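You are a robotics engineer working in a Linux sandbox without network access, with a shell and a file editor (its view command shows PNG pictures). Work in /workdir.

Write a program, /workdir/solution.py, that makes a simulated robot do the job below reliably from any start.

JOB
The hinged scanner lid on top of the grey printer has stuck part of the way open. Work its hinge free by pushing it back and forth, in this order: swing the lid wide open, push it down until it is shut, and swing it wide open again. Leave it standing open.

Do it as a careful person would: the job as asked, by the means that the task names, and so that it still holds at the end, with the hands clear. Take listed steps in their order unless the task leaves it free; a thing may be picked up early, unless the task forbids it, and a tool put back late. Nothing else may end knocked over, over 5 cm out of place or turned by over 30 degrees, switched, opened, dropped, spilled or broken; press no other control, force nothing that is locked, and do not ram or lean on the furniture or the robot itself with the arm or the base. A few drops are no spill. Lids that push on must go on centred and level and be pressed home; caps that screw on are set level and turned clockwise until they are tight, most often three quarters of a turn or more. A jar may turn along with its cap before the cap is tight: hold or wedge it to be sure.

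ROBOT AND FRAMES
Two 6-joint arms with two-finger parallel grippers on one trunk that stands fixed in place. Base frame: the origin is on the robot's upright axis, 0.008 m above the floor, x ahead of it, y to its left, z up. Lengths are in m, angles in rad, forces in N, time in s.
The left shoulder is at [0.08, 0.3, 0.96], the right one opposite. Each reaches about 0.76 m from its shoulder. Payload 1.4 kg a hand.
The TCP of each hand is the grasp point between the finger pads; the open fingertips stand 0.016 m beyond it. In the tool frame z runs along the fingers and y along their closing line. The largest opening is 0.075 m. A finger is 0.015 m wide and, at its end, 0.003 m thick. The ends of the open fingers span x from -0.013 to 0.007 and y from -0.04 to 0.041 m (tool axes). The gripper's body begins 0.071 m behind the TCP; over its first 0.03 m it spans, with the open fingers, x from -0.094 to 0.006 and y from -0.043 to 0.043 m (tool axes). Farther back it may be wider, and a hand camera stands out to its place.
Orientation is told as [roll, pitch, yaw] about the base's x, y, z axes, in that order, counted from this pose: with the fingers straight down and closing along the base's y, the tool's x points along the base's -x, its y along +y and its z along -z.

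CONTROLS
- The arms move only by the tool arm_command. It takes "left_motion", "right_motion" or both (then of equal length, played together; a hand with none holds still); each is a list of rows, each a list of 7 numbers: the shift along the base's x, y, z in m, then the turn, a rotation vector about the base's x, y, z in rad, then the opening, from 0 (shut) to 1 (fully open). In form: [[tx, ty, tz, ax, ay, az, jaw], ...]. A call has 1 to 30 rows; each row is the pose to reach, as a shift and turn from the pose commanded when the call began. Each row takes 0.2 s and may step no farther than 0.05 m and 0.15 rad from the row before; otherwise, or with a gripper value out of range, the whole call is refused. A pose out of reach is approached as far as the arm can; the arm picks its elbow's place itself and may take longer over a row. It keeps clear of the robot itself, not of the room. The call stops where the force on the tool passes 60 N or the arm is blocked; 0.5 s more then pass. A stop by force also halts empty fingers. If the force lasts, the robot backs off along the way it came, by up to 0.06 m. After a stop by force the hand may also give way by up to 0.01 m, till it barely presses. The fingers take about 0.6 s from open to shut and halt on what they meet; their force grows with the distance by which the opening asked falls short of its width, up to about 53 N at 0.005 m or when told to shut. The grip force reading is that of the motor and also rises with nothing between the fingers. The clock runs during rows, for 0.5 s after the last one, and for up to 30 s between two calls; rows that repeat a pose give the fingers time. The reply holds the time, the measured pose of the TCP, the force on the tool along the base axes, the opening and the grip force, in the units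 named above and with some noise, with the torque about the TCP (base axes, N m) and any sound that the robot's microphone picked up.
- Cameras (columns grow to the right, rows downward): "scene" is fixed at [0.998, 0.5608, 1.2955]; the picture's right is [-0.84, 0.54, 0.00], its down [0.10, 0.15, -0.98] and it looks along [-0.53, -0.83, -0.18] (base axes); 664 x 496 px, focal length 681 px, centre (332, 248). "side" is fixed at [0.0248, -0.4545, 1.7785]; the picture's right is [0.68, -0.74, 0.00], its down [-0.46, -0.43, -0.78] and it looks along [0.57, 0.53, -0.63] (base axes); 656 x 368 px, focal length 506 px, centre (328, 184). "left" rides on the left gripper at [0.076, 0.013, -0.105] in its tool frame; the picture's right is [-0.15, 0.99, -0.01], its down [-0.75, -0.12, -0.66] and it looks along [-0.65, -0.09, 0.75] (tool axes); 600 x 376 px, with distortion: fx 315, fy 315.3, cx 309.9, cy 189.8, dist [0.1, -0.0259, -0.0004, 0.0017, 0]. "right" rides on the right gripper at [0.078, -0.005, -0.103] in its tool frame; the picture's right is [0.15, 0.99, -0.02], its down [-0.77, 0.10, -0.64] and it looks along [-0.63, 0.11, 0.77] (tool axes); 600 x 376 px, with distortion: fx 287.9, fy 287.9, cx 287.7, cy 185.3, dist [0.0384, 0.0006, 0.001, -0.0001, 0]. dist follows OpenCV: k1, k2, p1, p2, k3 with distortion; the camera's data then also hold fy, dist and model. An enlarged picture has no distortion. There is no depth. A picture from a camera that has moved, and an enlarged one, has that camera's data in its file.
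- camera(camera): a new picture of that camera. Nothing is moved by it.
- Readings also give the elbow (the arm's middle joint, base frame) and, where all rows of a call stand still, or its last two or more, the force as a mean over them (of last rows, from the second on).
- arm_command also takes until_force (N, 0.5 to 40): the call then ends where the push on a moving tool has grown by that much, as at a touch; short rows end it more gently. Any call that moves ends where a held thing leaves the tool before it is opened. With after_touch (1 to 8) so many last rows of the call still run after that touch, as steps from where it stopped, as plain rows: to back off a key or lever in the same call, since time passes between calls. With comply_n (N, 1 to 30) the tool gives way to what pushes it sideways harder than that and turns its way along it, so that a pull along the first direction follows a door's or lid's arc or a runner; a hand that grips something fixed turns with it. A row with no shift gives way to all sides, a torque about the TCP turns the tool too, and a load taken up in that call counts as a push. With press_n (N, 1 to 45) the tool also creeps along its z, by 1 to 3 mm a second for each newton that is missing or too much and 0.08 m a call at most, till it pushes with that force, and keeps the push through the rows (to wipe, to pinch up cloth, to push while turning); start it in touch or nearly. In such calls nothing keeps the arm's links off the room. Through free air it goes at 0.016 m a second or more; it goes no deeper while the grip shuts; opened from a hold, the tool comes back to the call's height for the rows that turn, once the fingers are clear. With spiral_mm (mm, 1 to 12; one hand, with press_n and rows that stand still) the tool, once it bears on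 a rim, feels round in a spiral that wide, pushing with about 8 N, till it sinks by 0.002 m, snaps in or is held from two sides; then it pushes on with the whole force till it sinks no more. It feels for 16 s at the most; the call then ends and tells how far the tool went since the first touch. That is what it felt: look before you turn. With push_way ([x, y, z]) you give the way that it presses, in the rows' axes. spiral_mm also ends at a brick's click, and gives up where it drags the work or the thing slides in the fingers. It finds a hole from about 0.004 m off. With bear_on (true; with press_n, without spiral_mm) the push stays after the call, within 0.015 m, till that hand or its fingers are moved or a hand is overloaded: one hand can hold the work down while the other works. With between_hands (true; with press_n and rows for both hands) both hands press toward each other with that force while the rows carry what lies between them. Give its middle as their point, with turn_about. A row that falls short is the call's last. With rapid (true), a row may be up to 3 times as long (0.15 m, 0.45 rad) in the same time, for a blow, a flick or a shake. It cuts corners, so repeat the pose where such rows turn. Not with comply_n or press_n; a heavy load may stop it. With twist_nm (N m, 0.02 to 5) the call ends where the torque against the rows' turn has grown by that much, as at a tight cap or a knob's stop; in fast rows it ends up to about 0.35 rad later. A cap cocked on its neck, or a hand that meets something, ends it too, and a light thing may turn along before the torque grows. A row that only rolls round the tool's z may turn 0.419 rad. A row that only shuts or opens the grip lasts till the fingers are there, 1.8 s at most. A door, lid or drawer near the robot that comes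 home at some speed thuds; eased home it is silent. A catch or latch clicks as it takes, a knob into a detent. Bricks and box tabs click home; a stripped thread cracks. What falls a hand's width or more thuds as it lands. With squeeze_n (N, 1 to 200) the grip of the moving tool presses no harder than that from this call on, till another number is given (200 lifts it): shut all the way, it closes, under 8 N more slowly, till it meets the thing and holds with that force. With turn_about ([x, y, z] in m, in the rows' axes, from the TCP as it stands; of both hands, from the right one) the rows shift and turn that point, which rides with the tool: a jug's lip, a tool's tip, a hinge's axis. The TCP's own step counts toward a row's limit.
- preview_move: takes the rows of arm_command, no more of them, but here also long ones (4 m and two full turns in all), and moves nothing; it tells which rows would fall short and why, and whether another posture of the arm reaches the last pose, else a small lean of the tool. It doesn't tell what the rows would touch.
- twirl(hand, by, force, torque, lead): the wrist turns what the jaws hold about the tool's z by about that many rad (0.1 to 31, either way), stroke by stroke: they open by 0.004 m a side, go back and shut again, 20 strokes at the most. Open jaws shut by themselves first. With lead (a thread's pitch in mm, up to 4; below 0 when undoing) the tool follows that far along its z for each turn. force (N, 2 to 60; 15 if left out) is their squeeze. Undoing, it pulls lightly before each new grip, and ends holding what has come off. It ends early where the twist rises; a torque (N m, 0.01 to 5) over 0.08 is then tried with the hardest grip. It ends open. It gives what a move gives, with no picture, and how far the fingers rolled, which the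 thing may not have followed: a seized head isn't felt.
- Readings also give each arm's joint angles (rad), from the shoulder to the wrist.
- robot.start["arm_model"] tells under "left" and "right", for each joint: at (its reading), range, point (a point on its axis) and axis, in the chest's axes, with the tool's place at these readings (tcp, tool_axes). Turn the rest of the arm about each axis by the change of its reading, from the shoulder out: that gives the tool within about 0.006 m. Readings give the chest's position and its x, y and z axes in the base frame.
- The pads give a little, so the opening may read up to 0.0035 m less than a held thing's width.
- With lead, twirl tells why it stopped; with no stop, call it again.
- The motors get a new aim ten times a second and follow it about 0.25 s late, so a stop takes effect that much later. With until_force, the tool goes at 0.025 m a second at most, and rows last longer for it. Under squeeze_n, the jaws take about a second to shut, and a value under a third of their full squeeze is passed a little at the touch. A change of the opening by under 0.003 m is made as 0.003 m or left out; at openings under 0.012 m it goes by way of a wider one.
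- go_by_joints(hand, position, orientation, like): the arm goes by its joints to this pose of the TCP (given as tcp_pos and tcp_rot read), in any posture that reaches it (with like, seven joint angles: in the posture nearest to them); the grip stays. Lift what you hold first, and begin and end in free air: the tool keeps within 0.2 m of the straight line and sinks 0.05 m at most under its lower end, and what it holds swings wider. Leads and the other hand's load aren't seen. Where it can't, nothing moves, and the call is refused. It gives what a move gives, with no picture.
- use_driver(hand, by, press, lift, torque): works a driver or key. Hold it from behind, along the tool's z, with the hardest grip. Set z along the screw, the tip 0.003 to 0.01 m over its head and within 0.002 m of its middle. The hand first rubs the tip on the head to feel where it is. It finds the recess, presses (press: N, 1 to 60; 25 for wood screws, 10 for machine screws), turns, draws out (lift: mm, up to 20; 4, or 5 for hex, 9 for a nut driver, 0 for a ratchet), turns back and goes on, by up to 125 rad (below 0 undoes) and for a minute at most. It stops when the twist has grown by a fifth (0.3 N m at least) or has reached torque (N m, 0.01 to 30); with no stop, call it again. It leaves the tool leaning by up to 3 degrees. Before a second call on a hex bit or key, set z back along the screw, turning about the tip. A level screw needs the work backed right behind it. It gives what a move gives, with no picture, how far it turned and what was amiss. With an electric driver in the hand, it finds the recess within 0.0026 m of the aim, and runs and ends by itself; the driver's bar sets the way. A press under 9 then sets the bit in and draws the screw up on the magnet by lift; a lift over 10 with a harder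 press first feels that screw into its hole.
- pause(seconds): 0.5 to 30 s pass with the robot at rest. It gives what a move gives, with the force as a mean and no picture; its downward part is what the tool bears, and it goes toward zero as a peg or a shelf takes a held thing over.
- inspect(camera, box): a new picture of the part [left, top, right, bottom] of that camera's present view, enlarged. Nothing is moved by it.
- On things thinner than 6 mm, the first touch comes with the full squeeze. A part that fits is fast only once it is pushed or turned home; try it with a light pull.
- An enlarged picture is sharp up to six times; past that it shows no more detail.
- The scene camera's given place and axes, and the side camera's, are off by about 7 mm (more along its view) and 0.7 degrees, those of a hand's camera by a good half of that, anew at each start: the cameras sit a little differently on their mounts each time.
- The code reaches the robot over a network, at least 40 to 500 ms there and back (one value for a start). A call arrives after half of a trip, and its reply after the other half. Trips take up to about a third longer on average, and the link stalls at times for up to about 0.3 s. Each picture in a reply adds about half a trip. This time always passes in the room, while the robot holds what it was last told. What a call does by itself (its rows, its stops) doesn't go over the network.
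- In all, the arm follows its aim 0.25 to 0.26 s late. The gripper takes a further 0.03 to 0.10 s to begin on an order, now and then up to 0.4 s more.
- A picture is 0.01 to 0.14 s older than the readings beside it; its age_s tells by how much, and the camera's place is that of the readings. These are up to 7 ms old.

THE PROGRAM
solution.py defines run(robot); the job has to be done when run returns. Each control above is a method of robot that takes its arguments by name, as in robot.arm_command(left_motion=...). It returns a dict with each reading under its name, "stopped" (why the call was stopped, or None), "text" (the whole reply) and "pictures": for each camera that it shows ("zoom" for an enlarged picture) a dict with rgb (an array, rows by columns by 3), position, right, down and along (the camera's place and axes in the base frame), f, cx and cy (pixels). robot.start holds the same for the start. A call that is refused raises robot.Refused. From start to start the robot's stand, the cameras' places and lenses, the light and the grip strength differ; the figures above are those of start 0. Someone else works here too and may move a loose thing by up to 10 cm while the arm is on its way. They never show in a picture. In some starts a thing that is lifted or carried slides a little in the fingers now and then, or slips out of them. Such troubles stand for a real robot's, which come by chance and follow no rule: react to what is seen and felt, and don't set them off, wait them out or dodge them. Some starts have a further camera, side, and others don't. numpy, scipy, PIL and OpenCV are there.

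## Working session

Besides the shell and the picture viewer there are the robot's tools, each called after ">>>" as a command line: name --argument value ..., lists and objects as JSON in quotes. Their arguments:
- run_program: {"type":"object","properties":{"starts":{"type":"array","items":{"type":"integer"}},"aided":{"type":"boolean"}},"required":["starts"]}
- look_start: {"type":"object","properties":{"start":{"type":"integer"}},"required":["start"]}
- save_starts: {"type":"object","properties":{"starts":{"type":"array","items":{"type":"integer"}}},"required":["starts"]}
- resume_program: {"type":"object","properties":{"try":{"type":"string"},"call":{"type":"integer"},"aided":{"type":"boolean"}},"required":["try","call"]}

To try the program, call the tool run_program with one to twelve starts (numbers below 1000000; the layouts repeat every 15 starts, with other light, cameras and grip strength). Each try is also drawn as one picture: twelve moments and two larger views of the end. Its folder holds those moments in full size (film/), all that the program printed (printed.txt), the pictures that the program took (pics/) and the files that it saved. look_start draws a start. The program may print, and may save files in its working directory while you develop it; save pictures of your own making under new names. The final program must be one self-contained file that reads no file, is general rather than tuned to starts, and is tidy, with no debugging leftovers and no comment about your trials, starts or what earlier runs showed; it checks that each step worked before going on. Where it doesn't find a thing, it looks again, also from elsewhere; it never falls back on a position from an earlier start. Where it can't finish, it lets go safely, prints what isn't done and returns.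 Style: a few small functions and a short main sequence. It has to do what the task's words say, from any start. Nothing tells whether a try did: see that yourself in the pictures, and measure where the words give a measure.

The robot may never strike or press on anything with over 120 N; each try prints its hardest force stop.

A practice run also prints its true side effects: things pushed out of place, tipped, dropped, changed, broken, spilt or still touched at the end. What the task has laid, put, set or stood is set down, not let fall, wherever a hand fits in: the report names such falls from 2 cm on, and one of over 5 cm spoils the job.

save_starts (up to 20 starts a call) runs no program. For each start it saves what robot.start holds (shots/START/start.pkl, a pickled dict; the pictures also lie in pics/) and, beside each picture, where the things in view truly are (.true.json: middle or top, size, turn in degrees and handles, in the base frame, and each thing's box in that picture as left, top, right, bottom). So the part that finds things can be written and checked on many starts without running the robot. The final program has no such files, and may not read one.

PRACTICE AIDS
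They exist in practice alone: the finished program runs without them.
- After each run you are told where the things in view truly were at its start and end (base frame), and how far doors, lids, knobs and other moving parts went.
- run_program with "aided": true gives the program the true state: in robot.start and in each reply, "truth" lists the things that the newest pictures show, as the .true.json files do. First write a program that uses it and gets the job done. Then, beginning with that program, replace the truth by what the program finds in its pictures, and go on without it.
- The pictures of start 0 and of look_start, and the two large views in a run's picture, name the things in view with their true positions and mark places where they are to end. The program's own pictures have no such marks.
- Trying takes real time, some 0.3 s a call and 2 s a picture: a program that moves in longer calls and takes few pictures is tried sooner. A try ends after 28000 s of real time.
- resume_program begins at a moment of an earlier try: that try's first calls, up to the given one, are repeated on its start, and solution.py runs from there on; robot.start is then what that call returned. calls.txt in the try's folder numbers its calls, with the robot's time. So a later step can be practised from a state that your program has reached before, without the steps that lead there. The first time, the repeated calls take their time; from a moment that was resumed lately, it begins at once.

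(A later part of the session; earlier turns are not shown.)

View /workdir/runs/036_start45010/film.png

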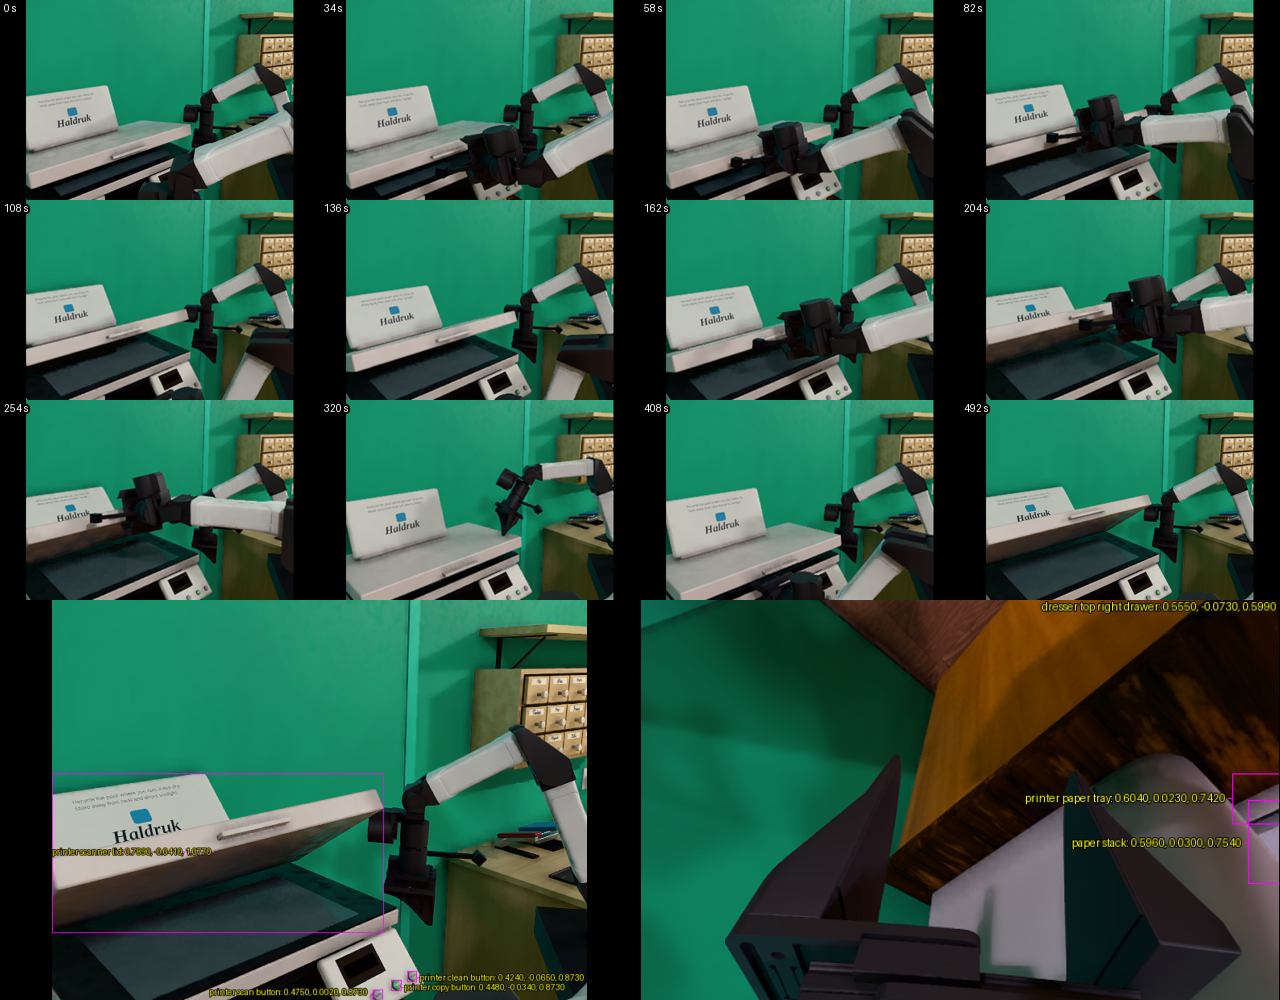

